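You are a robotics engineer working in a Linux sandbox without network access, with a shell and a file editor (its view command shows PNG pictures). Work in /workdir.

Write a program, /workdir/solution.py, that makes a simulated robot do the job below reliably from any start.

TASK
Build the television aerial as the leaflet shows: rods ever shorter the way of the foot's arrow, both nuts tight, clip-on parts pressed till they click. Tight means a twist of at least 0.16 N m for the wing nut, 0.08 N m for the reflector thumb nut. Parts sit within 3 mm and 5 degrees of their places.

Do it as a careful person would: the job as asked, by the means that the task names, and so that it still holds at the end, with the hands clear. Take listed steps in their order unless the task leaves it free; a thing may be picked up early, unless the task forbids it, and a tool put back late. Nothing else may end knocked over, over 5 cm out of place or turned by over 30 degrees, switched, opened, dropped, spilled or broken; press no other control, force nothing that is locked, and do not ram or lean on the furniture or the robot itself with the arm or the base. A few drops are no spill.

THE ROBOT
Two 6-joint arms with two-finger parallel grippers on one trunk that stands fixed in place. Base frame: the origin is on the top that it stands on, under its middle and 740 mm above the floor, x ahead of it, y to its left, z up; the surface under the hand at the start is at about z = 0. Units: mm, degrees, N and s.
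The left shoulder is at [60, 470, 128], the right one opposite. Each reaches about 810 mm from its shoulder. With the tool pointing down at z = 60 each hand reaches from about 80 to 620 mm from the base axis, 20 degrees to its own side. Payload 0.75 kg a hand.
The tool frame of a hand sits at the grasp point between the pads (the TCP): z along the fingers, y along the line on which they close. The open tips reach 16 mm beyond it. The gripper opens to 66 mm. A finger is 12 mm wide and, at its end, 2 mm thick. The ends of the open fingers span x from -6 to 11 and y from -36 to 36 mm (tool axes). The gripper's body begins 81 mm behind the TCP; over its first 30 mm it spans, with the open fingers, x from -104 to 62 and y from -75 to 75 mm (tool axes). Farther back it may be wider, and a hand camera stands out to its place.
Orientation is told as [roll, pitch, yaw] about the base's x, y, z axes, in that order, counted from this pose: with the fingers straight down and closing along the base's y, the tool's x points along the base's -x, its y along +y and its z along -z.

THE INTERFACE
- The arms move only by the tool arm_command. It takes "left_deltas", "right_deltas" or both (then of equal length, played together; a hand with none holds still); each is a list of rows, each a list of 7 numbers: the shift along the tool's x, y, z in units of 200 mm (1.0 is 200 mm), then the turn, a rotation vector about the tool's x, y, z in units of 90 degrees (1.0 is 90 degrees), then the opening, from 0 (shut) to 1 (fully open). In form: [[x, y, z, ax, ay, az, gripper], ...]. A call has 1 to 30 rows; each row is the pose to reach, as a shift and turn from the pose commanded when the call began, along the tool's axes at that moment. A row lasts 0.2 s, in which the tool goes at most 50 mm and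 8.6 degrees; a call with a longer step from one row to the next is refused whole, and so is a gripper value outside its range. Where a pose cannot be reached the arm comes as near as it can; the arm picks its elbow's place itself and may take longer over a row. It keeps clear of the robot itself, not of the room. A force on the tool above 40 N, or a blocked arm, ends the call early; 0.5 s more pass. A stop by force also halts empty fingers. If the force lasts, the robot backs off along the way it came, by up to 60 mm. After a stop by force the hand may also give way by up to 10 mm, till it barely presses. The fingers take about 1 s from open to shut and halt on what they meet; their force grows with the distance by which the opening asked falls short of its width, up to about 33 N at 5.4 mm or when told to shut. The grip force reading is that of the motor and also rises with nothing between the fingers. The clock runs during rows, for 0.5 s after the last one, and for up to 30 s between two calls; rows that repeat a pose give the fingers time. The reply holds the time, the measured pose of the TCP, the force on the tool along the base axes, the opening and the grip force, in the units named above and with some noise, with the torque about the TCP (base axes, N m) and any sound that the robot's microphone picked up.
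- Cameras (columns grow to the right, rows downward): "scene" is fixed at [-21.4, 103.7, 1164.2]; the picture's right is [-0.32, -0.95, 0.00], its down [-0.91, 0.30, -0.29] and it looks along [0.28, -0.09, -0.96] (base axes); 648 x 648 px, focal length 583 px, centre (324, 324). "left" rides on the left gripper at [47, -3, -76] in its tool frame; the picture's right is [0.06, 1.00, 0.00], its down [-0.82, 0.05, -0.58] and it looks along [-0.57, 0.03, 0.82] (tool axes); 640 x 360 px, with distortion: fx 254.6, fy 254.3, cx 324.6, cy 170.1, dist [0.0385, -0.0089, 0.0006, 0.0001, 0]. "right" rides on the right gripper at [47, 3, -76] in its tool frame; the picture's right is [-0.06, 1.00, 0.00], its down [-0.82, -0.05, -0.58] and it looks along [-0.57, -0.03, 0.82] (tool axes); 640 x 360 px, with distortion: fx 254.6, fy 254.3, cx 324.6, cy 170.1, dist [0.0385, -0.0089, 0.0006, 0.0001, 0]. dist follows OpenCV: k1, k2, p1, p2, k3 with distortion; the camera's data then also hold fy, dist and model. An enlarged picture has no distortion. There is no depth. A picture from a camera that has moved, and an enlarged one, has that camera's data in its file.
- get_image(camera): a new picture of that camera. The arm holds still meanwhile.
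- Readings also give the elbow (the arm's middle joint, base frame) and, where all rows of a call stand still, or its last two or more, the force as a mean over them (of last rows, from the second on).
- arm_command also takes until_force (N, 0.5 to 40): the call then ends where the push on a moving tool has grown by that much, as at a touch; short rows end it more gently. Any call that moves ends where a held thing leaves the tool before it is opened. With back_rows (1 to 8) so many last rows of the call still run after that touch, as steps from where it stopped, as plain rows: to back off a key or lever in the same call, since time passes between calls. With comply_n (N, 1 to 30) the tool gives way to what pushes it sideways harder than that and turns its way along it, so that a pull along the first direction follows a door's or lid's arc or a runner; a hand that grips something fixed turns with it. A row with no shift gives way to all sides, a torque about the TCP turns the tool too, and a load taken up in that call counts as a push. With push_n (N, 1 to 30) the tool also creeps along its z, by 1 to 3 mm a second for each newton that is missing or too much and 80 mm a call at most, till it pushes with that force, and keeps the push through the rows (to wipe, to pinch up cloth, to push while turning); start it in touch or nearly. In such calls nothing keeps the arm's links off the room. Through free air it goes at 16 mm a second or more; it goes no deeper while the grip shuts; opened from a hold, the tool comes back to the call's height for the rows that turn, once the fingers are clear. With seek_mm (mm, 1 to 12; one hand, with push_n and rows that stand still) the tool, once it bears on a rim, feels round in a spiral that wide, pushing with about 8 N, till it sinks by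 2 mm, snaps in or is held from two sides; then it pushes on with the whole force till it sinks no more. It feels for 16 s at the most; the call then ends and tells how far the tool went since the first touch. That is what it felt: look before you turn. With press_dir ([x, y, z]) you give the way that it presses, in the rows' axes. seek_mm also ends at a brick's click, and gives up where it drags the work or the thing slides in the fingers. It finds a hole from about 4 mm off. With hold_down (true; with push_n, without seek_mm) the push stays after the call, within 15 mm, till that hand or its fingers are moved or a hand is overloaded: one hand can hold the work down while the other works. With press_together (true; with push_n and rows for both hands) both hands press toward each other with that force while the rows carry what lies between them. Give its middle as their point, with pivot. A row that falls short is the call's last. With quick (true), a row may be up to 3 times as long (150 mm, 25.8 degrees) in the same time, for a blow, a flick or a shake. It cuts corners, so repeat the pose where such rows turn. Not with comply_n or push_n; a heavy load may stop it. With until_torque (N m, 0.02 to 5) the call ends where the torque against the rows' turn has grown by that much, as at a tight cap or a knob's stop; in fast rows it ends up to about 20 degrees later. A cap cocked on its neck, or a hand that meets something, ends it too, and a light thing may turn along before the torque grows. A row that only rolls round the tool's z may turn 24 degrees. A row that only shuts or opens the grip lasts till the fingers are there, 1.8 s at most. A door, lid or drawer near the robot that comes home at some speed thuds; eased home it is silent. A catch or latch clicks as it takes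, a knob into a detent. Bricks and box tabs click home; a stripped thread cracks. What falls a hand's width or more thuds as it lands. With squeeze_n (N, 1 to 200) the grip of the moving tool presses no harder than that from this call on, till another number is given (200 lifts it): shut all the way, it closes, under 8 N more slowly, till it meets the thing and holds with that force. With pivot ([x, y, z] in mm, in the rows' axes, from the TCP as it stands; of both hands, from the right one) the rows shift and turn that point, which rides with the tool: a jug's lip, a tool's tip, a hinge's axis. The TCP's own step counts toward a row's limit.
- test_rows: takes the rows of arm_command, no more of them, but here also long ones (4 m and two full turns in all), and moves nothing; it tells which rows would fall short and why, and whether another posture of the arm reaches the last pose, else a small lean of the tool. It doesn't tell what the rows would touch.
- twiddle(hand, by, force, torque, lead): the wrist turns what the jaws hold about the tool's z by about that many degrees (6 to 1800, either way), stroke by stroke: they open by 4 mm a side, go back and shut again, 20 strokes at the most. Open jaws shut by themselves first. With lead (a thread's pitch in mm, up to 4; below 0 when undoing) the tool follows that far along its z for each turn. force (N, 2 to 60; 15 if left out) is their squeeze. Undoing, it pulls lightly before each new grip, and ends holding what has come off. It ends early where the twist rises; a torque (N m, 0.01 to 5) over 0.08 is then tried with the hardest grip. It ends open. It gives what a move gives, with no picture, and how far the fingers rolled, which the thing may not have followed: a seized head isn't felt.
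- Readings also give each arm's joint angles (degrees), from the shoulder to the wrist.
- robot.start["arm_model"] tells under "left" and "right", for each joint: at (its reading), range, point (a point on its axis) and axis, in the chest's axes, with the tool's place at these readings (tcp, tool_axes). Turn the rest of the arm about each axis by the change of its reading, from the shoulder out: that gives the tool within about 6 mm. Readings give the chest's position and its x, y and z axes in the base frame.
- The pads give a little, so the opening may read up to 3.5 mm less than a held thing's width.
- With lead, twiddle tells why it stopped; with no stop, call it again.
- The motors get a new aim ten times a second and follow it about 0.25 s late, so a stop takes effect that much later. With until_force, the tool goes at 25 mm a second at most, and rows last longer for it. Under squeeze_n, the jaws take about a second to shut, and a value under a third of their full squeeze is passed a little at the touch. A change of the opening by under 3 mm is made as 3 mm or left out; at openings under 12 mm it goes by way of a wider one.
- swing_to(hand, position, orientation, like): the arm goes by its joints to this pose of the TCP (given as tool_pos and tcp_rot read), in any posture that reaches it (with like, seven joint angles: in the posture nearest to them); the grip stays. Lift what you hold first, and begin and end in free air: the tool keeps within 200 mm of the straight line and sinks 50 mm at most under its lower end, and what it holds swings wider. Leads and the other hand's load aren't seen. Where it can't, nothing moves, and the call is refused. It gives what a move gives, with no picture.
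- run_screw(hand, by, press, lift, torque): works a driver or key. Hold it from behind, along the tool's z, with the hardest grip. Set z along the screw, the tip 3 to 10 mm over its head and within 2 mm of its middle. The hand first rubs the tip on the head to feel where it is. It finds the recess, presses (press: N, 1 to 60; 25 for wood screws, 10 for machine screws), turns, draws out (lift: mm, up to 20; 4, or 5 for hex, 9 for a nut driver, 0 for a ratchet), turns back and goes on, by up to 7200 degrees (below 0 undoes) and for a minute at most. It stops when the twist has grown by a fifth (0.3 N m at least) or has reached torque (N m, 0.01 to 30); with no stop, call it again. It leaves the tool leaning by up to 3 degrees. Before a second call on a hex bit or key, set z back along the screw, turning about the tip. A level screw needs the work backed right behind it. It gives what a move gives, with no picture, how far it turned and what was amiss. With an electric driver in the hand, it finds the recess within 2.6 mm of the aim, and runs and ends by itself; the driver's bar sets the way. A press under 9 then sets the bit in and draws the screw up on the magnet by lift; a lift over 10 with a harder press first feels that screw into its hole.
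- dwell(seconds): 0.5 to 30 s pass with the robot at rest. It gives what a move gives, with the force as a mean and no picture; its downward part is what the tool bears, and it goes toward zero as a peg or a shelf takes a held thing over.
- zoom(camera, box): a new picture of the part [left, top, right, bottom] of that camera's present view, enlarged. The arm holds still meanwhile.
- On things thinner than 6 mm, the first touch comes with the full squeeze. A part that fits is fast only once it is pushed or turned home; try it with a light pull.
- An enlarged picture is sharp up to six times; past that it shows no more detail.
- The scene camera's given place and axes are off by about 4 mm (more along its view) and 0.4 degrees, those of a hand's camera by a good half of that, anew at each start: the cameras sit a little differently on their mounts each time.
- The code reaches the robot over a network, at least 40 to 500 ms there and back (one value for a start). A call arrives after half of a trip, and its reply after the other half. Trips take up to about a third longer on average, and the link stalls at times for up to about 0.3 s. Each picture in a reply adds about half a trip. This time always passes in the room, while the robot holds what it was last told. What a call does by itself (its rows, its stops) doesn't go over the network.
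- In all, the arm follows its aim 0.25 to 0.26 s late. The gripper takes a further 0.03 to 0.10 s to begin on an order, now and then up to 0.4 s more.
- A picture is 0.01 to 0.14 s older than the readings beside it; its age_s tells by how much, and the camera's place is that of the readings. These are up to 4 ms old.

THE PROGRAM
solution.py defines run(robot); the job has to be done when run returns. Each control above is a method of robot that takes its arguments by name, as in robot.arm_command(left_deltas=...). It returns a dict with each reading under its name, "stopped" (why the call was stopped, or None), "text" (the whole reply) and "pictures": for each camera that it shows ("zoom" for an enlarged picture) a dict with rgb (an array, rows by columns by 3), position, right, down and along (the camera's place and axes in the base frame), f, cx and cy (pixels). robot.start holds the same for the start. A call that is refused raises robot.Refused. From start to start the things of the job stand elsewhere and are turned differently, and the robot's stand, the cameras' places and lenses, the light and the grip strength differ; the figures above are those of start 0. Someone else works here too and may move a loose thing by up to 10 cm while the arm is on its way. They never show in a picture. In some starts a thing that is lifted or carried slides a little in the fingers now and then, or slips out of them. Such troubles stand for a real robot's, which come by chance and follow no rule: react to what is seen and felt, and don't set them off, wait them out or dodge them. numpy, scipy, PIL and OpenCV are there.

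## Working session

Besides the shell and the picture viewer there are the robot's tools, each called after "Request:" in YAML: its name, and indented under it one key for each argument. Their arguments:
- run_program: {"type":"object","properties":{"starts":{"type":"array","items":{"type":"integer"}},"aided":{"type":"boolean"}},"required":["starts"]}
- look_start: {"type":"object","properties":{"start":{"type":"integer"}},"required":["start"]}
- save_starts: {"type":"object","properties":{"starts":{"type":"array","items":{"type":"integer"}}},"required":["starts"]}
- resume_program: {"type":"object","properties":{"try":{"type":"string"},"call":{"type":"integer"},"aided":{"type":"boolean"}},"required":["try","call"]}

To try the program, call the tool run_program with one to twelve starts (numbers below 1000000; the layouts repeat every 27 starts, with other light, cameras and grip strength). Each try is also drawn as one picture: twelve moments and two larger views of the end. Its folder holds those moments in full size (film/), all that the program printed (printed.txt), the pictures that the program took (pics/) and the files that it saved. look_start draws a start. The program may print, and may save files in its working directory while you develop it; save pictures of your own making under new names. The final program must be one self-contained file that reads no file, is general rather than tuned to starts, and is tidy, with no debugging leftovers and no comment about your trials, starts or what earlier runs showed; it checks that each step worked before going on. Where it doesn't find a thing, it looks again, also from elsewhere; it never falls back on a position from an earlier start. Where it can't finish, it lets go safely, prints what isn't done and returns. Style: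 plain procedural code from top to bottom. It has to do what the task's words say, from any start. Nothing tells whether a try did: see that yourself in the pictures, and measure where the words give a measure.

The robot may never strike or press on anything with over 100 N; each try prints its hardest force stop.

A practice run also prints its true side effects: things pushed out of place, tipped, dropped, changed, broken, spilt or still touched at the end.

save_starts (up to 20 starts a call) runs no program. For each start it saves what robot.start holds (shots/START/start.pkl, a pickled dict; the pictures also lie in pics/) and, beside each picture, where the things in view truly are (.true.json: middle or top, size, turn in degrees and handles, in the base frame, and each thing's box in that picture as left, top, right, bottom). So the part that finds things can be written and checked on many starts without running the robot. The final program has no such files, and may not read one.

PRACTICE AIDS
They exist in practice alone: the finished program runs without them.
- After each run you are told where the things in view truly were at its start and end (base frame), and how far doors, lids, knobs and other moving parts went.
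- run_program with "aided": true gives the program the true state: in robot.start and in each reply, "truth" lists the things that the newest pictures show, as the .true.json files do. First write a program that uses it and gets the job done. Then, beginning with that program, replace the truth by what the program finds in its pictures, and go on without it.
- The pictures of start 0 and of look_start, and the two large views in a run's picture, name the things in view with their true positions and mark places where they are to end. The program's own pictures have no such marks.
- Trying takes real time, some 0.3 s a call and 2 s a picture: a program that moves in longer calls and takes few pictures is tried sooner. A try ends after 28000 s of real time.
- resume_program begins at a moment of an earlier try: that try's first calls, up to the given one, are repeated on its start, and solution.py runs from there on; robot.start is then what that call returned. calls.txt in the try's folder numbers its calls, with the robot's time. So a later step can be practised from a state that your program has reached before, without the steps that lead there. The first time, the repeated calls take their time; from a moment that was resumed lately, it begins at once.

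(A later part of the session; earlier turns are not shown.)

```bash
cd /workdir && cat src/20_parts.py src/40_space.py src/10_solids.py
```

```text
# ---------------------------------------------------------------- the kit (mm; x: the way of the arrow, z: up)

RODS = {"red": (200, -55), "orange": (188, 44), "yellow": (176, 84),
        "green": (164, 124), "blue": (152, 164), "white": (140, 202)}   # length, place on the boom
STUD_AT, DIPOLE_AT = -170, -120


def channel(x, width, leg, web, colour):
    """An upturned U that straddles the boom; z = 0 is where it lies on the boom."""
    inner, outer, chamfer = 7.75, width / 2, 1.7
    side = [(inner, 0), (outer, 0), (outer, -leg), (inner + chamfer, -leg), (inner, chamfer - leg)]
    return [block(x, width, (0, web), colour)] + mirrored(lambda s: [prism([(s * y, z) for y, z in side], 0, *span(x), colour)])


def walls(x, y, wall, z, colour):
    return mirrored(lambda s: [block(sorted((s * x / 2, s * (x / 2 - wall))), y, z, colour),
                               block(x - 2 * wall, sorted((s * y / 2, s * (y / 2 - wall))), z, colour)])


def bore(low, high, diameter):
    return [hole(0, high, diameter), hole(0, low, diameter, -1)]


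def rod_pieces(colour):
    half = RODS[colour][0] / 2
    return channel(14, 21.9, 12, 12.8, colour) + [tube((0, -half, 8.7), (0, half, 8.7), 5.4, "metal", sides=12)]


def foot_pieces():
    top, arrow = 11.7, [(50, -4), (80, -4), (80, -11), (100, 0), (80, 11), (80, 4), (50, 4)]
    socket = mirrored(lambda s: [block(sorted((s * 11.45, s * 15.3)), 26.2, (top, 40), "black"),
                                 block(26.2, sorted((s * 11.45, s * 15.3)), (top, 40), "black")])
    return [block(240, 110, (0, top), "dark"), mark([(x, y, top) for x, y in arrow], EZ)] + socket


def mast_pieces():
    bolt = [post(0, 96, 119, 5, "metal", sides=12), post(0, 119, 121, 4, "metal", sides=12)]
    cheeks = mirrored(lambda s: [block(64, sorted((s * 7.75, s * 11)), (96, 102), "black")])
    return [block(20, 20, (0, 92), "metal"), block(64, 22, (92, 96), "black")] + bolt + cheeks


def boom_pieces():
    pegs = [post(x, 0, 2, 3.6, "metal", sides=10) for x in [DIPOLE_AT] + [x for _, x in RODS.values()]]
    return [block(420, 15, (-15, 0), "metal"), *bore(-15, 0, 5.5), post(STUD_AT, 0, 9.3, 4, "metal", sides=10)] + pegs


def clamp_pieces():
    return channel(30, 22, 8, 3, "metal") + bore(0, 3, 5.5)


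def wing_nut_pieces():
    wing = [(6, 1.5), (17, 8.3), (18, 16), (11, 17), (5, 9)]
    wings = mirrored(lambda s: [prism([(s * x, z) for x, z in wing], 1, *span(3), "metal")])
    return [post(0, 0, 9, 13.8, "metal"), *bore(0, 9, 5.6)] + wings


def reflector_pieces():
    bars = [tube((-34, -125, z), (-34, 125, z), 5.6, "metal", sides=12) for z in (14, 47, 80)]
    return channel((-40, 10), 22, 12, 3.7, "black") + [block((-40, -28), 14.6, (3.7, 88.5), "black"), hole(0, 3.7, 4.4)] + bars


def thumb_nut_pieces():
    return [post(0, 0, 4, 11, "brass"), post(0, 4, 14, 16.1, "brass"), *bore(0, 14, 4.5)]


def dipole_pieces():
    bend = [(11 * np.cos(a), 102 + 11 * np.sin(a)) for a in np.radians([0, 45, 90, 135, 180])]
    path = [(11, 22)] + bend + [(-11, 22)]
    loop = mirrored(lambda s: [tube((p[0], s * p[1], 11.5), (q[0], s * q[1], 11.5), 5.2, "metal", sides=10, caps=False)
                               for p, q in zip(path, path[1:])])
    box = [block(38, 44, (3.5, 7), "black")] + walls(38, 44, 3, (7, 24), "black")
    return channel(30, 22, 12, 3.5, "black") + box + loop


def balun_pieces():
    hexagon = [(6.5 * np.cos(a), 6.5 * np.sin(a)) for a in np.radians(np.arange(6) * 60)]
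    socket = [prism(hexagon, 2, 1.8, 11.5, "mixed"), post(0, 11.5, 26.6, 9.4, "brass"), post(0, 26.6, 31, 9.4, "brass", end=4.2)]
    coils = mirrored(lambda s: [block(11.7, sorted((s * 10, s * 15.8)), (1.8, 5.5), "mixed")])
    return [block(31.2, 37.1, (0, 1.8), "board")] + socket + coils


def lid_pieces():
    return [block(43.1, 49.1, (0, 2.4), "grey"), *bore(0, 2.4, 10.3)] + walls(43.1, 49.1, 2, (-7.4, 0), "grey")


def cap_pieces():
    return [post(0, 0, 14.9, 16, "red"), post(0, 14.9, 17, 16, "red", end=11.6), hole(0, 0, 10, -1)]


def board_pieces():
    """The board that the kit comes on, with its holder for the mast and its rests for the rods, dipole and reflector."""
    x, y = -255.3, -115.2
    holder = mirrored(lambda s: [block(sorted((x + s * 11, x + s * 16.4)), (y - 9, y + 9), (8, 20), "wood"),
                                 block((x - 9, x + 9), sorted((y + s * 11, y + s * 16.4)), (8, 20), "wood")])
    rests = [block(along, (at - 7, at + 7), (8, 20), "wood")
             for along, at in (((240, 445), 45), ((-338, -302), 20), ((-423, -367), 20))]
    return [block(899.4, 339.4, (0, 8), "mat")] + holder + rests


def tray_pieces():
    return [block(170, 340, (0, 8), "mat")]


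def leaflet_pieces():
    """The card on its stand; it faces -y."""
    return [prism([(0, 6), (153, 260), (153, 0), (0, 0)], 0, -210, 210, "white")]


PIECES = {"board": board_pieces, "tray": tray_pieces, "leaflet": leaflet_pieces, "foot": foot_pieces, "mast": mast_pieces,
          "boom": boom_pieces, "clamp": clamp_pieces, "wing nut": wing_nut_pieces, "reflector": reflector_pieces,
          "thumb nut": thumb_nut_pieces, "dipole": dipole_pieces, "balun": balun_pieces, "lid": lid_pieces, "cap": cap_pieces}
SHAPES = {name: make_shape(pieces(), 2.0 if name in ("board", "tray", "leaflet") else 0.7) for name, pieces in PIECES.items()}
SHAPES.update({colour: make_shape(rod_pieces(colour)) for colour in RODS})

# The leaflet's steps in order. For each part: what it goes on, its place there, the turn after which it fits again,
# and how far over its place it first meets what it goes on.
STEPS = {"mast": ("foot", (0, 0, 14), 180, 26), "boom": ("mast", (0, 0, 111), 360, 25),
         "clamp": ("boom", (0, 0, 0), 180, 10), "wing nut": ("boom", (0, 0, 3), 30, 7),
         "reflector": ("boom", (STUD_AT, 0, 0), 360, 12), "thumb nut": ("boom", (STUD_AT, 0, 3.7), 30, 5.6),
         "dipole": ("boom", (DIPOLE_AT, 0, 0), 180, 12), "balun": ("dipole", (0, 0, 7), 180, 17),
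         "lid": ("dipole", (0, 0, 25), 180, 13), "cap": ("dipole", (0, 0, 27), 30, 11),
         **{colour: ("boom", (x, 0, 0), 180, 12) for colour, (_, x) in RODS.items()}}
ROUND = ("thumb nut", "cap")
SOFT = {"cap": 4}   # parts that give in a grip, and how hard they may be squeezed


# ---------------------------------------------------------------- the room, and what would touch what

WORLD = {}                             # name -> body, for all that stands on the bench
ARM = {hand: {} for hand in HANDS}     # what is known of each arm


def finger_pieces(s, sections):
    """One finger, with y = 0 at its pad, from its cross-sections (z, x from, x to, y from, y to)."""
    rings = [[(x0, s * y0, z), (x1, s * y0, z), (x1, s * y1, z), (x0, s * y1, z)] for z, x0, x1, y0, y1 in sections]
    return [loft(a, b, "black") for a, b in zip(rings, rings[1:])]


FINGER_AS_SEEN = [(16, -1.4, 8.7, -0.4, 0.2), (-30, -14.9, 18.2, 2.7, 19.7), (-50, -29, 30, 5.5, 26), (-81, -25, 25, 7, 27)]
FINGER_HULL = [(16.3, -2, 9.3, -0.2, 1.2), (-50, -29.5, 30.5, 3, 27), (-81, -27, 27, 4, 28)]
FINGERS = {s: make_shape(finger_pieces(s, FINGER_HULL)) for s in (1, -1)}
FINGERS_SEEN = {s: make_shape(finger_pieces(s, FINGER_AS_SEEN)) for s in (1, -1)}
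FINGERTIPS = {s: make_shape(finger_pieces(s, FINGER_AS_SEEN[:2])) for s in (1, -1)}
PALM = make_shape([block(46, 152, (-108, -70), "black"), block((20, 57), 26, (-88, -66), "black"),
                   block((-105, -20), 54, (-132, -90), "black"), post(0, -235, -105, 76, "black", sides=8)], 5.0)
TURNING_PALM = make_shape([post(0, -135, -66, 215, "black", sides=12), post(0, -235, -135, 76, "black", sides=8)], 8.0)
UPPER_LINK = make_shape([tube((0, 0, 60), (0, 0, 300), 84, "black", sides=8),
                         tube((-20, 0, 300), (100, 0, 300), 100, "black", sides=8)], 15.0)
LOWER_LINK = make_shape([tube((0, 0, 0), (0, 0, 215), 70, "black", sides=8)], 10.0)
ARM_BASE = make_shape([post(0, 0, 14, 220, "black", sides=8), post(0, 14, 80, 144, "black", sides=8),
                       post(0, 80, 165, 130, "black", sides=8), block((-195, -60), 105, (0, 78), "black")], 5.0)
TRUNK = make_shape([post(0, 0, 55, 115, "black", sides=8), tube((0, 0, 30), (-150, 0, 760), 70, "black", sides=8)], 10.0)
WALLS = make_shape([block((-900, -835), (-700, 500), (0, 900), "white"), block(1800, (440, 500), (0, 900), "white")], 100.0)


def body_at(T, shape, **more):
    return {"T": T, "shape": shape, **more}


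def robot_stands():
    stands = {hand: small_pose(ARM[hand]["model"][9:15]) for hand in HANDS}
    bases = [body_at(T @ pose(SHOULDER[hand] * [1, 1, 0]), ARM_BASE) for hand, T in stands.items()]
    return [body_at(stands["left"], TRUNK)] + bases


def fixtures():
    """What stands in the way besides the things on the bench."""
    return robot_stands() + ([body_at(WORLD["board"]["T"], WALLS)] if "board" in WORLD else [])


def finger_bodies(T, width, shapes=FINGERS):
    return [body_at(T @ pose(EY * s * width / 2), shape) for s, shape in shapes.items()]


def link_bodies(hand, q):
    model = ARM[hand]["model"]
    stand, frames = small_pose(model[9:15]), links(hand, q + joint_errors(model, q))
    return [body_at(stand @ frames[1], UPPER_LINK), body_at(stand @ frames[2], LOWER_LINK)]


def arm_bodies(hand):
    """The arm as it stands now, without what it holds."""
    arm = ARM[hand]
    return finger_bodies(arm["T"], arm["width"]) + [body_at(arm["T"], PALM)] + link_bodies(hand, arm["q"])


def standing(*but):
    """The things on the bench that no hand holds, but for the named ones."""
    held = [arm["held"] for arm in ARM.values()]
    return [body for name, body in WORLD.items() if name not in but and name not in held]


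def middle(body):
    return apply(body["T"], body["shape"]["centre"])


def lowest(body):
    return (body["shape"]["corners"] @ body["T"][2, :3]).min() + body["T"][2, 3]


def clearance(movers, obstacles, enough):
    """The least gap between the two lists of bodies (below zero: overlap), told up to enough."""
    least = enough
    if not obstacles:
        return least
    centres = np.array([middle(b) for b in obstacles])
    radii = np.array([b["shape"]["radius"] for b in obstacles])
    for mover in movers:
        apart = np.linalg.norm(centres - middle(mover), axis=1) - radii - mover["shape"]["radius"]
        for i in np.flatnonzero(apart < enough):
            for a, b in ((mover, obstacles[i]), (obstacles[i], mover)):
                shape, reach = b["shape"], max(least, 0)
                points = apply(inv(b["T"]) @ a["T"], a["shape"]["probes"])
                points = points[np.all((points > shape["low"] - reach) & (points < shape["high"] + reach), 1)]
                if len(points):
                    least = min(least, depth_outside(shape, points).min())
    return least


def keeps_clear(hand, q, T, width, obstacles, margin, bulk):
    """Whether the fingers at T keep the margin from all things, and the rest of the arm in the posture q the bulk's."""
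    fingers, palm, (upper, lower) = finger_bodies(T, width), body_at(T, PALM), link_bodies(hand, q)
    return (min(map(lowest, fingers)) > min(margin, 0.8) and lowest(palm) > bulk
            and clearance(fingers, obstacles, margin) >= margin and clearance([palm], obstacles, bulk) >= bulk
            and clearance([upper, lower], [b for b in obstacles if b["shape"] is not ARM_BASE], bulk) >= bulk
            and (q[4] < 60 or clearance([palm], [lower], 5) >= 5) and (q[2] < 130 or clearance([palm], [upper], 5) >= 5))


def hand_fits(hand, T, width, obstacles, margin, bulk=None):
    """Whether the hand reaches T and keeps clear there."""
    q = joints_for(hand, T)
    return joint_room(q) > 0 and keeps_clear(hand, q, T, width, obstacles, margin, margin + 6 if bulk is None else bulk)

# ---------------------------------------------------------------- shapes: unions of convex solids

def loft(a, b, colour, smooth=False, caps=True):
    """The convex solid between two polygons with matching corners."""
    a, b = np.array(a, float), np.array(b, float)
    centre, n = np.vstack([a, b]).mean(0), len(a)
    a2, b2 = np.roll(a, -1, 0), np.roll(b, -1, 0)
    normals = np.vstack([np.cross(b2 - a, b - a2), np.cross(a, a2).sum(0), np.cross(b, b2).sum(0)])
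    on = np.vstack([(a + b + a2 + b2) / 4, a.mean(0), b.mean(0)])
    normals *= np.sign(np.sum(normals * (on - centre), 1))[:, None] / np.linalg.norm(normals, axis=1)[:, None]
    edges = [(a[i], b[i], normals[i], normals[(i - 1) % n], smooth) for i in range(n)]
    if caps:
        edges += [(a[i], a2[i], normals[i], normals[n], False) for i in range(n)]
        edges += [(b[i], b2[i], normals[i], normals[n + 1], False) for i in range(n)]
    return {"planes": np.column_stack([normals, np.sum(normals * on, 1)]), "edges": edges,
            "corners": np.vstack([a, b]), "colour": colour, "size": np.linalg.norm(np.vstack([a, b]) - centre, axis=1).max()}


def prism(outline, axis, low, high, colour):
    """An outline in the other two axes, drawn out along axis 0, 1 or 2."""
    return loft(np.insert(np.array(outline, float), axis, low, 1),
                np.insert(np.array(outline, float), axis, high, 1), colour)


def span(size):
    return (-size / 2, size / 2) if np.isscalar(size) else size


def block(x, y, z, colour):
    """A box; each extent is a centred size or a (low, high) pair."""
    (x0, x1), (y0, y1) = span(x), span(y)
    return prism([(x0, y0), (x1, y0), (x1, y1), (x0, y1)], 2, *span(z), colour)


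def circle(centre, axis, diameter, sides):
    u = unit(np.cross(axis, EY if abs(unit(axis)[1]) < 0.9 else EX))
    angles = np.arange(sides)[:, None] * 2 * np.pi / sides
    return np.array(centre) + diameter / 2 * (np.cos(angles) * u + np.sin(angles) * np.cross(unit(axis), u))


def tube(p, q, diameter, colour, end=None, sides=16, caps=True):
    axis = np.subtract(q, p)
    return loft(circle(p, axis, diameter, sides), circle(q, axis, end or diameter, sides), colour, sides > 6, caps)


def post(x, z0, z1, diameter, colour, end=None, sides=20):
    return tube((x, 0, z0), (x, 0, z1), diameter, colour, end, sides)


def mark(outline, normal):
    """A closed line drawn on a face."""
    outline, normal = np.array(outline, float), np.array(normal, float)
    return {"edges": [(p, q, normal, normal, False) for p, q in zip(outline, np.roll(outline, -1, 0))]}


def hole(x, z, diameter, facing=1):
    return mark(circle((x, 0, z), EZ, diameter, 16), EZ * facing)


def mirrored(make):
    return [piece for s in (1, -1) for piece in make(s)]


def depth_outside(shape, points):
    """For each point, about how far it lies outside each solid (below zero: inside)."""
    planes = shape["planes"]
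    return np.maximum.reduceat(points @ planes[:, :3].T - planes[:, 3], shape["first"], axis=1)


def make_shape(pieces, step=0.7):
    """Joins solids and marks and samples their edges; seams in a flush face are no edges."""
    solids = [s for s in pieces if "planes" in s]
    edges = [(*e, s.get("colour")) for s in pieces for e in s["edges"]]
    shape = {"solids": solids, "planes": np.vstack([s["planes"] for s in solids]),
             "first": np.cumsum([0] + [len(s["planes"]) for s in solids[:-1]]),
             "corners": np.vstack([s["corners"] for s in solids])}
    p, q, na, nb, smooth, colour = (np.array(column) for column in zip(*edges))
    counts = np.maximum(1, np.round(np.linalg.norm(q - p, axis=1) / step).astype(int))
    index = np.repeat(np.arange(len(edges)), counts)
    share = np.concatenate([(np.arange(n) + 0.5) / n for n in counts])
    points = p[index] + share[:, None] * (q - p)[index]

    def covered(offsets):
        chunks = np.array_split(points + offsets[index], 1 + len(points) // 2000)
        return np.concatenate([depth_outside(shape, c).min(1) < 0 for c in chunks])

    past_a, past_b = covered(0.1 * na - 0.05 * nb), covered(0.1 * nb - 0.05 * na)
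    real = np.where(covered(0.1 * (na + nb)), past_a != past_b, ~past_a & ~past_b)
    index, share, points = index[real], share[real], points[real]
    along = (q - p) / np.linalg.norm(q - p, axis=1)[:, None]
    shape.update(points=points, along=along[index], na=na[index], nb=nb[index], smooth=smooth[index],
                 colour=colour[index], edge=index, share=share, ends=(p, q),
                 haze=np.where(smooth & (counts * step > 20), 0.3, 0.08)[index])
    shape["probes"] = points[np.unique(np.round(points / 3.0), axis=0, return_index=True)[1]]
    shape["low"], shape["high"] = shape["corners"].min(0), shape["corners"].max(0)
    shape["centre"] = (shape["low"] + shape["high"]) / 2
    shape["radius"] = np.linalg.norm(shape["corners"] - shape["centre"], axis=1).max()
    return shape
```

```bash
cd /workdir && cat src/50_arm.py src/00_kin.py
```

```text
# ---------------------------------------------------------------- moving the arms
# Poses are true ones in the room; joint angles are as the motors read them.

RIG = {"heard": ""}
FULL_WIDTH = 66.0
PAD = np.array([3.0, 0.0, 16.0])   # the middle of the fingers' ends, in the tool's frame
REST = np.array([-8.0, -42.0, 122.0, 0.0, 95.0, 0.0])
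STIFFNESS = np.array([43.0, 265.0, 227.0, 10.0, 37.0, 10.4])  # N m per radian
MODEL_SPREAD = np.array([3.0] * 6 + [0.5] * 3 + [12, 12, 2, 0.2, 0.2, 0.4] + [2, 2, 2, 0.3, 0.3, 0.3])


class Trouble(Exception):
    """A step has not worked."""


def small_pose(six):
    return pose(six[:3], cv2.Rodrigues(np.radians(six[3:]))[0])


def joint_errors(model, q):
    """What the joints truly stand at beyond their readings: a fixed part, and a droop under the arm's weight."""
    upper, fore = np.sin(np.radians(q[..., 1] + 11)), np.sin(np.radians(q[..., 1] + q[..., 2]))
    tool, none = np.sin(np.radians(q[..., 1] + q[..., 2] + q[..., 4])), np.zeros_like(upper)
    droop = [none, model[6] * (0.6 * upper + 0.4 * fore), model[7] * fore, none, model[8] * tool, none]
    return model[:6] + np.stack(droop, -1)


def modelled_pose(hand, q, model):
    return small_pose(model[9:15]) @ links(hand, q + joint_errors(model, q))[-1] @ small_pose(model[15:])


def pose_for(hand, q):
    return ARM[hand]["trim"] @ modelled_pose(hand, q, ARM[hand]["model"])


def joints_for(hand, T):
    model = ARM[hand]["model"]
    q = posture(hand, inv(ARM[hand]["trim"] @ small_pose(model[9:15])) @ T @ inv(small_pose(model[15:])))
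    return q - joint_errors(model, q - joint_errors(model, q))


def update_pose(hand):
    arm = ARM[hand]
    arm["T"] = pose_for(hand, arm["q"])
    if arm["held"]:
        WORLD[arm["held"]]["T"] = arm["T"] @ arm["grip"]


def forget_trim(hand):
    """Drops the correction that the camera has given to the hand's pose: it holds only near where it was measured."""
    ARM[hand]["trim"] = np.eye(4)
    update_pose(hand)


def take_readings(reply):
    RIG["heard"] += str(reply.get("heard", ""))
    for hand, arm in ARM.items():
        arm["q"] = posture(hand, tool_pose(reply[hand + "_tool_pos"], reply[hand + "_tcp_rot"]))
        arm["width"] = reply[hand + "_grip_width"]
        arm["force"] = np.array(reply.get(hand + "_mean force", reply[hand + "_wrist_force"]))
        arm["torque"] = np.array(reply[hand + "_ft_torque"])
        update_pose(hand)
    return reply


def connect(robot):
    RIG["robot"] = robot
    for arm in ARM.values():
        arm.update(model=np.zeros(len(MODEL_SPREAD)),   # the errors of its joints, its stand and its tool
                   samples=[],                          # the measured camera poses that the model is fitted to
                   trim=np.eye(4),                      # what the camera has last added to the modelled pose
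                   bias=np.zeros(6),                    # how far the joints come to rest beyond their command
                   held=None, hold=None,                # the part in the fingers, and the way it was to be held
                   among=None,                          # the fingers' opening while they are down among things
                   opening=FULL_WIDTH)
    take_readings(robot.start)
    for hand, arm in ARM.items():
        lose_command(hand)
        arm["mount"] = inv(arm["T"]) @ camera_pose(robot.start["pictures"][hand])
    RIG["arms at start"] = arm_bodies("left") + arm_bodies("right") + fixtures()


def command_for(hand, q, way=0):
    """The command at which the joints come to rest at q, after turning this way (-1, 0 or 1 each) against friction."""
    reach = np.sin(np.radians(q[1] + 11))
    sag = np.array([0, 0.58 + 0.9 * reach, 0.37, 0, 0.05, 0])
    sticking = np.array([0.17, 0.46 + 0.58 * reach, 0.37, 0.16, 0.16, 0.17])
    return q - sag - ARM[hand]["bias"] + sticking * way


def lose_command(hand):
    """After a stop or a feeling move, the arm's command is only known to be near where the arm stands."""
    arm = ARM[hand]
    arm.update(goal=arm["q"], sent=command_for(hand, arm["q"]), known=False)


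def row_for(start, T, opening):
    step = inv(start) @ T
    return [*(step[:3, 3] / 200), *(rotvec(step) / (np.pi / 2)), opening / FULL_WIDTH]


def play(hand, commands, **options):
    """Sends joint commands as rows of tool poses, with rows in between where a step is too long."""
    arm = ARM[hand]
    while len(commands):
        start, rows = links(hand, arm["sent"])[-1], []
        q, T = arm["sent"], start
        while len(commands) and len(rows) < 30 and gap(start, T)[1] < 150:
            mm, degrees = gap(T, links(hand, commands[0])[-1])
            only_roll = np.allclose(q[:5], commands[0][:5])
            parts = int(max(mm / 40, degrees / (22 if only_roll or options.get("quick") else 7.5))) + 1
            q = q + (commands[0] - q) / parts
            commands = commands[1:] if parts == 1 else commands
            T = links(hand, q)[-1]
            rows.append(row_for(start, T, arm["opening"]))
        reply = take_readings(RIG["robot"].arm_command(**{hand + "_deltas": rows}, **options))
        arm["sent"] = q
        if reply["stopped"]:
            lose_command(hand)
            raise Trouble(f"the {hand} arm was stopped: {reply['stopped']}")


def leading(hand, postures):
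    """Commands that take the joints through the postures, each a little ahead by what friction holds back."""
    turned, way, commands = ARM[hand]["q"], np.zeros(6), []
    for q in postures:
        moved = np.abs(q - turned) > (0.06, 0.15, 0.15, 0.1, 0.12, 0.1)
        way, turned = np.where(moved, np.sign(q - turned), way), np.where(moved, q, turned)
        commands.append(command_for(hand, q, way))
    return commands


def follow(hand, postures, free=True):
    """Goes through the postures and eases off at the end, so that the joints do not creep on."""
    arm, commands = ARM[hand], leading(hand, postures)
    arm["goal"] = postures[-1]
    play(hand, commands + commands[-1:] * 2 + [command_for(hand, postures[-1])])
    miss = arm["q"] - postures[-1]
    if free and arm["known"]:
        arm["bias"] = arm["bias"] + 0.1 * np.clip(miss, -0.4, 0.4)
    elif free:
        arm["sent"] = arm["sent"] + 0.6 * np.clip(miss, -1.5, 1.5)


def line_postures(hand, start, end, pace):
    mm, degrees = gap(start, end)
    count = int(max(mm, 4 * degrees) / pace) + 1
    return list(joints_for(hand, np.array([between(start, end, (i + 1) / count) for i in range(count)])))


def move(hand, T, pace=8.0, free=True):
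    """Goes to T in a straight line, at pace mm a row; free tells that nothing is touched there."""
    postures = line_postures(hand, pose_for(hand, ARM[hand]["goal"]), T, pace)
    if joint_room(np.array(postures)).min() < -4:
        raise Trouble(f"the {hand} arm does not reach that far")
    follow(hand, postures, free)


def settle(hand, T, within, free=True):
    """Goes to T, and again while the fingertips miss it by more than so many mm along the tool's axes."""
    for tries in range(6):
        miss = apply(inv(T) @ ARM[hand]["T"], PAD) - PAD
        if tries == 5 or np.all(np.abs(miss) < within) and gap(T, ARM[hand]["T"])[1] < 2.5:
            return miss
        if tries == 2:
            regain_command(hand)
        move(hand, T, 3.0, free)


def set_fingers(hand, width, **options):
    arm, width = ARM[hand], float(np.clip(width, 0, FULL_WIDTH))
    if width != arm["opening"] or width > arm["width"] + 5:
        arm["opening"] = width
        play(hand, [arm["sent"]] * 2, **options)


def regain_command(hand):
    """Tells the arm anew which pose to hold, since commands that build on each other drift."""
    arm = ARM[hand]
    q = command_for(hand, arm["q"])
    T = links(hand, q)[-1]
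    try:
        reply = take_readings(RIG["robot"].swing_to(hand=hand, position=T[:3, 3].tolist(), like=np.insert(q, 2, 0).tolist(),
                                                    orientation=tool_angles(T).tolist()))
    except RIG["robot"].Refused:
        return
    arm.update(goal=arm["q"], sent=q, known=not reply["stopped"])


def guard_allows(hand, T, back):
    """Near the robot's own body, asks whether the arm would go to T, coming along its fingers from so far back."""
    if clearance(finger_bodies(T, 30) + [body_at(T, PALM)], robot_stands(), 90) >= 90:
        return True
    ends = [command_for(hand, joints_for(hand, T @ pose(-mm * EZ))) for mm in (back, -8)]
    postures = np.vstack([np.linspace(ARM[hand]["sent"], raised(hand, ends[0], 110, -50), 11), ends])
    poses = links(hand, postures)[-1]
    rows = np.array([row_for(poses[0], T, 30) for T in poses[1:]])
    for before, row in zip(rows, rows[1:]):
        row[3:6] = min(row[3:6], row[3:6] - 4 * unit(row[3:6]), key=lambda turn: np.linalg.norm(turn - before[3:6]))
    try:
        short = RIG["robot"].test_rows(**{hand + "_deltas": rows.tolist()}).get(hand + " hand would fall short", "")
    except RIG["robot"].Refused:
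        return False
    return "other arm" in short or not any(row in short.split("(")[0] for row in ("11", "12"))


def joint_line(hand, a, b, spacing):
    """Postures from a to b, so close that no part of the hand or its load goes further than spacing."""
    arm = ARM[hand]
    lever = max(110, WORLD[arm["held"]]["shape"]["radius"]) if arm["held"] else 110
    poses = links(hand, np.linspace(a, b, 5))[-1]
    length = sum(mm + lever * np.radians(degrees) for mm, degrees in map(gap, poses, poses[1:]))
    return np.linspace(a, b, int(length / spacing) + 2)[1:]


def arm_at(hand, q):
    """The fingers, the palm and the two links of the arm in this posture, and then what it holds."""
    arm, T = ARM[hand], pose_for(hand, q)
    load = [body_at(T @ arm["grip"], SHAPES[arm["held"]])] if arm["held"] else []
    return finger_bodies(T, arm["width"]) + [body_at(T, PALM)] + link_bodies(hand, q) + load


def others_arm(hand):
    return arm_at(OTHER[hand], ARM[OTHER[hand]]["q"])


def posture_is_free(hand, q, room):
    """Whether the arm and its load keep so far from all things, and twice as far from the other arm."""
    obstacles, mine = standing() + fixtures(), arm_at(hand, q)
    load = mine[5:]
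    return (keeps_clear(hand, q, mine[2]["T"], ARM[hand]["width"], obstacles, room, room)
            and clearance(mine, others_arm(hand), 2 * room) >= 2 * room
            and (not load or lowest(load[0]) >= room and clearance(load, obstacles + mine[3:5], room) >= room))


def route_is_free(hand, route, ends, margin):
    """Whether the arm keeps the margin all the way; near the ends (poses of the tool) less will do."""
    qs = np.vstack([joint_line(hand, a, b, 14) for a, b in zip(route, route[1:])])
    poses = pose_for(hand, qs)
    for i in np.argsort(np.arange(1, len(qs) + 1) * 0.618 % 1):
        from_end = min(mm + 2 * degrees for mm, degrees in (gap(poses[i], end) for end in ends))
        if from_end > 3 and not posture_is_free(hand, qs[i], min(margin, 0.5 + 0.2 * from_end)):
            return False
    return True


def raised(hand, q, rise, inward):
    """The posture with the wrist higher and nearer to the shoulder, and the tool as level as it was."""
    T = links(hand, q)[-1]
    toward = unit((SHOULDER[hand] - T[:3, 3]) * [1, 1, 0])
    return np.clip(posture(hand, shifted(T, rise * EZ + inward * toward)), JOINT_RANGE[:, 0] + 1, JOINT_RANGE[:, 1] - 1)


def explored_route(hand, start, end, tries):
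    """Grows a tree of free moves from either end, till the two can be joined."""
    trees, ends, dice = ([[start]], [[end]]), pose_for(hand, np.array([start, end])), np.random.default_rng(0)
    weights = np.array([1, 1, 1, 0.5, 0.5, 0.35])
    for _ in range(tries):
        aim = start + dice.random(6) * (end - start) + dice.normal(size=6) * 22 / weights
        aim, ways = np.clip(aim, JOINT_RANGE[:, 0] + 1, JOINT_RANGE[:, 1] - 1), []
        for tree in trees:
            way = min(tree, key=lambda way: np.linalg.norm((aim - way[-1]) * weights))
            step = aim - way[-1]
            q = way[-1] + step * min(1, dice.uniform(5, 35) / np.linalg.norm(step * weights))
            if route_is_free(hand, [way[-1], q], ends, 8):
                tree.append(way + [q])
            ways.append(tree[-1] if tree[-1][-1] is q else way)
        if route_is_free(hand, [ways[0][-1], ways[1][-1]], ends, 8):
            return ways[0] + ways[1][::-1]
    return None


def find_route(hand, start, end, apart, tries):
    """Postures that lead from start to end: by the shortest of some plain detours, or else by exploring."""
    if (joint_room(end) <= 0 or clearance(arm_at(hand, end), others_arm(hand), apart) < apart
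            or not posture_is_free(hand, end, 0.5)):
        return None
    detours = [(0, 0), (50, 0), (100, 30), (160, 70), (60, 100), (220, 140), (140, 200), (120, -70)]
    ups, downs = ([[raised(hand, q, *detour)] if any(detour) else [] for detour in detours] for q in (start, end))
    routes = [[start] + a + b + [end] for a, b in itertools.product(ups, downs)]
    routes += [[start] + a + [np.r_[a[0][:5], end[5]]] + b + [end] for a, b in zip(ups[1:], downs[1:])]
    routes += [[start] + a + [np.r_[b[0][:5], start[5]]] + b + [end] for a, b in zip(ups[1:], downs[1:])]
    routes.sort(key=lambda route: np.abs(np.diff(route, axis=0))[:, :3].sum())
    ends = pose_for(hand, np.array([start, end]))
    free = (route for margin in (22, 10) for route in routes if route_is_free(hand, route, ends, margin))
    return next(free, None) or explored_route(hand, start, end, tries)


def try_travel(hand, T, tries=0, ask_for_way=True):
    """Takes the hand through free air to T; the other arm makes way if it has to. Tells whether there is a way."""
    arm, other = ARM[hand], OTHER[hand]
    end = joints_for(hand, T)
    if arm["known"] and np.abs(end - arm["goal"]).max() < 0.5:
        return True
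    if np.linalg.norm(T[:3, 3] - arm["T"][:3, 3]) > 100:
        forget_trim(hand)
        end = joints_for(hand, T)
    may_ask = ask_for_way and not ARM[other]["held"] and not ARM[other]["among"] and not resting(other)
    route = may_ask and find_route(hand, arm["goal"], end, 50, 0)
    if not route and may_ask:
        try_travel(other, rest_pose(other), tries, False)
    route = route or find_route(hand, arm["goal"], end, 18, tries)
    if not route:
        return False
    regain_command(hand)
    postures = []
    for a, b in zip(route, route[1:]):
        shares = np.linspace(0, 1, len(joint_line(hand, a, b, 24 if arm["held"] else 32)) + 3)[1:]
        postures += [a + (b - a) * (0.5 - 0.5 * np.cos(np.pi * t)) for t in shares]
    follow(hand, postures)
    if np.abs(arm["q"] - end).max() > 4:
        lose_command(hand)
        raise Trouble(f"the {hand} arm has not arrived")
    return True


def travel(hand, T):
    if not try_travel(hand, T, 400):
        raise Trouble(f"the {hand} arm has no free way")


def travel_to_any(hand, poses):
    """Takes the hand to the first of the poses to which there is a way, and opens it there. Tells whether there is one."""
    first, again = itertools.tee(itertools.islice((T for T in poses if guard_allows(hand, T, 0)), 6))
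    arrived = any(try_travel(hand, T) for T in first) or any(try_travel(hand, T, 150) for T in itertools.islice(again, 2))
    if arrived:
        set_fingers(hand, FULL_WIDTH)
    return arrived


def rest_pose(hand):
    return modelled_pose(hand, REST, ARM[hand]["model"])


def resting(hand):
    return np.abs(ARM[hand]["goal"] - REST).max() < 3


def rest(hand):
    if not resting(hand):
        travel(hand, rest_pose(hand))
"""Builds the television aerial as its leaflet shows.

The parts are known by their shapes, whose edges are fitted to the cameras' pictures. A survey of the bench finds
them and calibrates both arms. Each part is then looked at from close by, taken (by way of the bench, if it has to
be turned over or handed across), lowered into its place while the other hand's camera watches, and pressed till it
clicks or turned till it is tight. Each step is checked by sight, sound or twist, and done again if it has not worked.
"""
import itertools

import cv2
import numpy as np
from scipy.optimize import least_squares
from scipy.spatial import cKDTree
from scipy.spatial.transform import Rotation

# ---------------------------------------------------------------- poses (4 x 4, mm)

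EX, EY, EZ = np.eye(3)


def unit(v):
    v = np.asarray(v, float)
    return v / max(np.linalg.norm(v), 1e-12)


def rot(axis, degrees):
    return cv2.Rodrigues(unit(axis) * np.radians(degrees))[0]


def rotvec(R):
    return Rotation.from_matrix(R[:3, :3]).as_rotvec()


def pose(p=(0, 0, 0), R=None):
    T = np.eye(4)
    T[:3, 3] = p
    if R is not None:
        T[:3, :3] = R
    return T


def inv(T):
    return pose(-T[:3, :3].T @ T[:3, 3], T[:3, :3].T)


def apply(T, points):
    return np.asarray(points, float) @ T[:3, :3].T + T[:3, 3]


def shifted(T, v):
    return pose(v) @ T


def frame(p, y, z):
    """The pose at p with this z axis and a y axis as near to y as can be."""
    z = unit(z)
    x = unit(np.cross(y, z))
    return pose(p, np.column_stack([x, np.cross(z, x), z]))


def gap(A, B):
    """Distance (mm) and angle (degrees) between two poses."""
    cosine = (np.trace(A[:3, :3].T @ B[:3, :3]) - 1) / 2
    return np.linalg.norm(A[:3, 3] - B[:3, 3]), np.degrees(np.arccos(np.clip(cosine, -1, 1)))


def between(A, B, t):
    turn = cv2.Rodrigues(t * rotvec(A[:3, :3].T @ B[:3, :3]))[0]
    return pose(A[:3, 3] + t * (B[:3, 3] - A[:3, 3]), A[:3, :3] @ turn)


# ---------------------------------------------------------------- arm kinematics

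HANDS = ("left", "right")
OTHER = {"left": "right", "right": "left"}
SIDE = {"left": -1, "right": 1}
SHOULDER = {"left": np.array([60.0, 470.0, 127.8]), "right": np.array([60.0, -470.0, 127.8])}
UPPER_ARM, FOREARM, WRIST_TO_TCP = np.array([60.0, 0.0, 300.0]), 300.0, 199.8
JOINT_RANGE = np.array([[-120, 130], [-70, 68], [22, 165], [-110, 110], [8, 123], [-171, 171]], float)
FINGERS_DOWN = np.diag([-1.0, 1.0, -1.0])


def joint_turn(axis, degrees):
    """Turns about the y (1) or z (2) axis, for any array of angles."""
    i, j = (axis + 1) % 3, (axis + 2) % 3
    T = np.zeros(np.shape(degrees) + (4, 4))
    T[..., 3, 3] = T[..., axis, axis] = 1
    T[..., i, i] = T[..., j, j] = np.cos(np.radians(degrees))
    T[..., j, i] = np.sin(np.radians(degrees))
    T[..., i, j] = -T[..., j, i]
    return T


def links(hand, q):
    """The frames after each of the six joints, and last the tool's (q may hold many postures)."""
    s, q = SIDE[hand], np.asarray(q, float)
    steps = ((SHOULDER[hand], 2, s), (0, 1, 1), (UPPER_ARM, 1, 1), (EZ * FOREARM, 2, s), (0, 1, 1), (0, 2, s))
    T, out = np.eye(4), []
    for joint, (offset, axis, sign) in enumerate(steps):
        T = T @ pose(offset) @ joint_turn(axis, sign * q[..., joint])
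        out.append(T)
    return out + [T @ pose(EZ * WRIST_TO_TCP)]


def posture(hand, T):
    """The elbow-up joint angles that put the tool at T (one pose or many)."""
    w = T[..., :3, 3] - WRIST_TO_TCP * T[..., :3, 2] - SHOULDER[hand]
    upper, reach = np.linalg.norm(UPPER_ARM), np.linalg.norm(w, axis=-1)
    crank = np.degrees(np.arctan2(UPPER_ARM[0], UPPER_ARM[2]))
    bend = np.degrees(np.arccos(np.clip((reach ** 2 - upper ** 2 - FOREARM ** 2) / (2 * upper * FOREARM), -1, 1)))
    rise = np.degrees(np.arccos(np.clip((reach ** 2 + upper ** 2 - FOREARM ** 2) / (2 * upper * reach), -1, 1)))
    q1 = np.degrees(np.arctan2(w[..., 1], w[..., 0]))
    q2 = np.degrees(np.arctan2(np.hypot(w[..., 0], w[..., 1]), w[..., 2])) - rise - crank
    q3 = bend + crank
    W = joint_turn(1, -q2 - q3) @ joint_turn(2, -q1) @ T
    q4 = np.degrees(np.arctan2(W[..., 1, 2], W[..., 0, 2]))
    q5 = np.degrees(np.arccos(np.clip(W[..., 2, 2], -1, 1)))
    q6 = np.degrees(np.arctan2(W[..., 2, 1], -W[..., 2, 0]))
    return np.stack([SIDE[hand] * q1, q2, q3, SIDE[hand] * q4, q5, SIDE[hand] * q6], -1)


def joint_room(q):
    """How many degrees the posture keeps from the ends of the working range."""
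    return np.minimum(q - JOINT_RANGE[:, 0], JOINT_RANGE[:, 1] - q).min(-1)


def tool_pose(position, angles):
    return pose(position, Rotation.from_euler("xyz", angles, degrees=True).as_matrix() @ FINGERS_DOWN)


def tool_angles(T):
    return Rotation.from_matrix(T[:3, :3] @ FINGERS_DOWN).as_euler("xyz", degrees=True)
```

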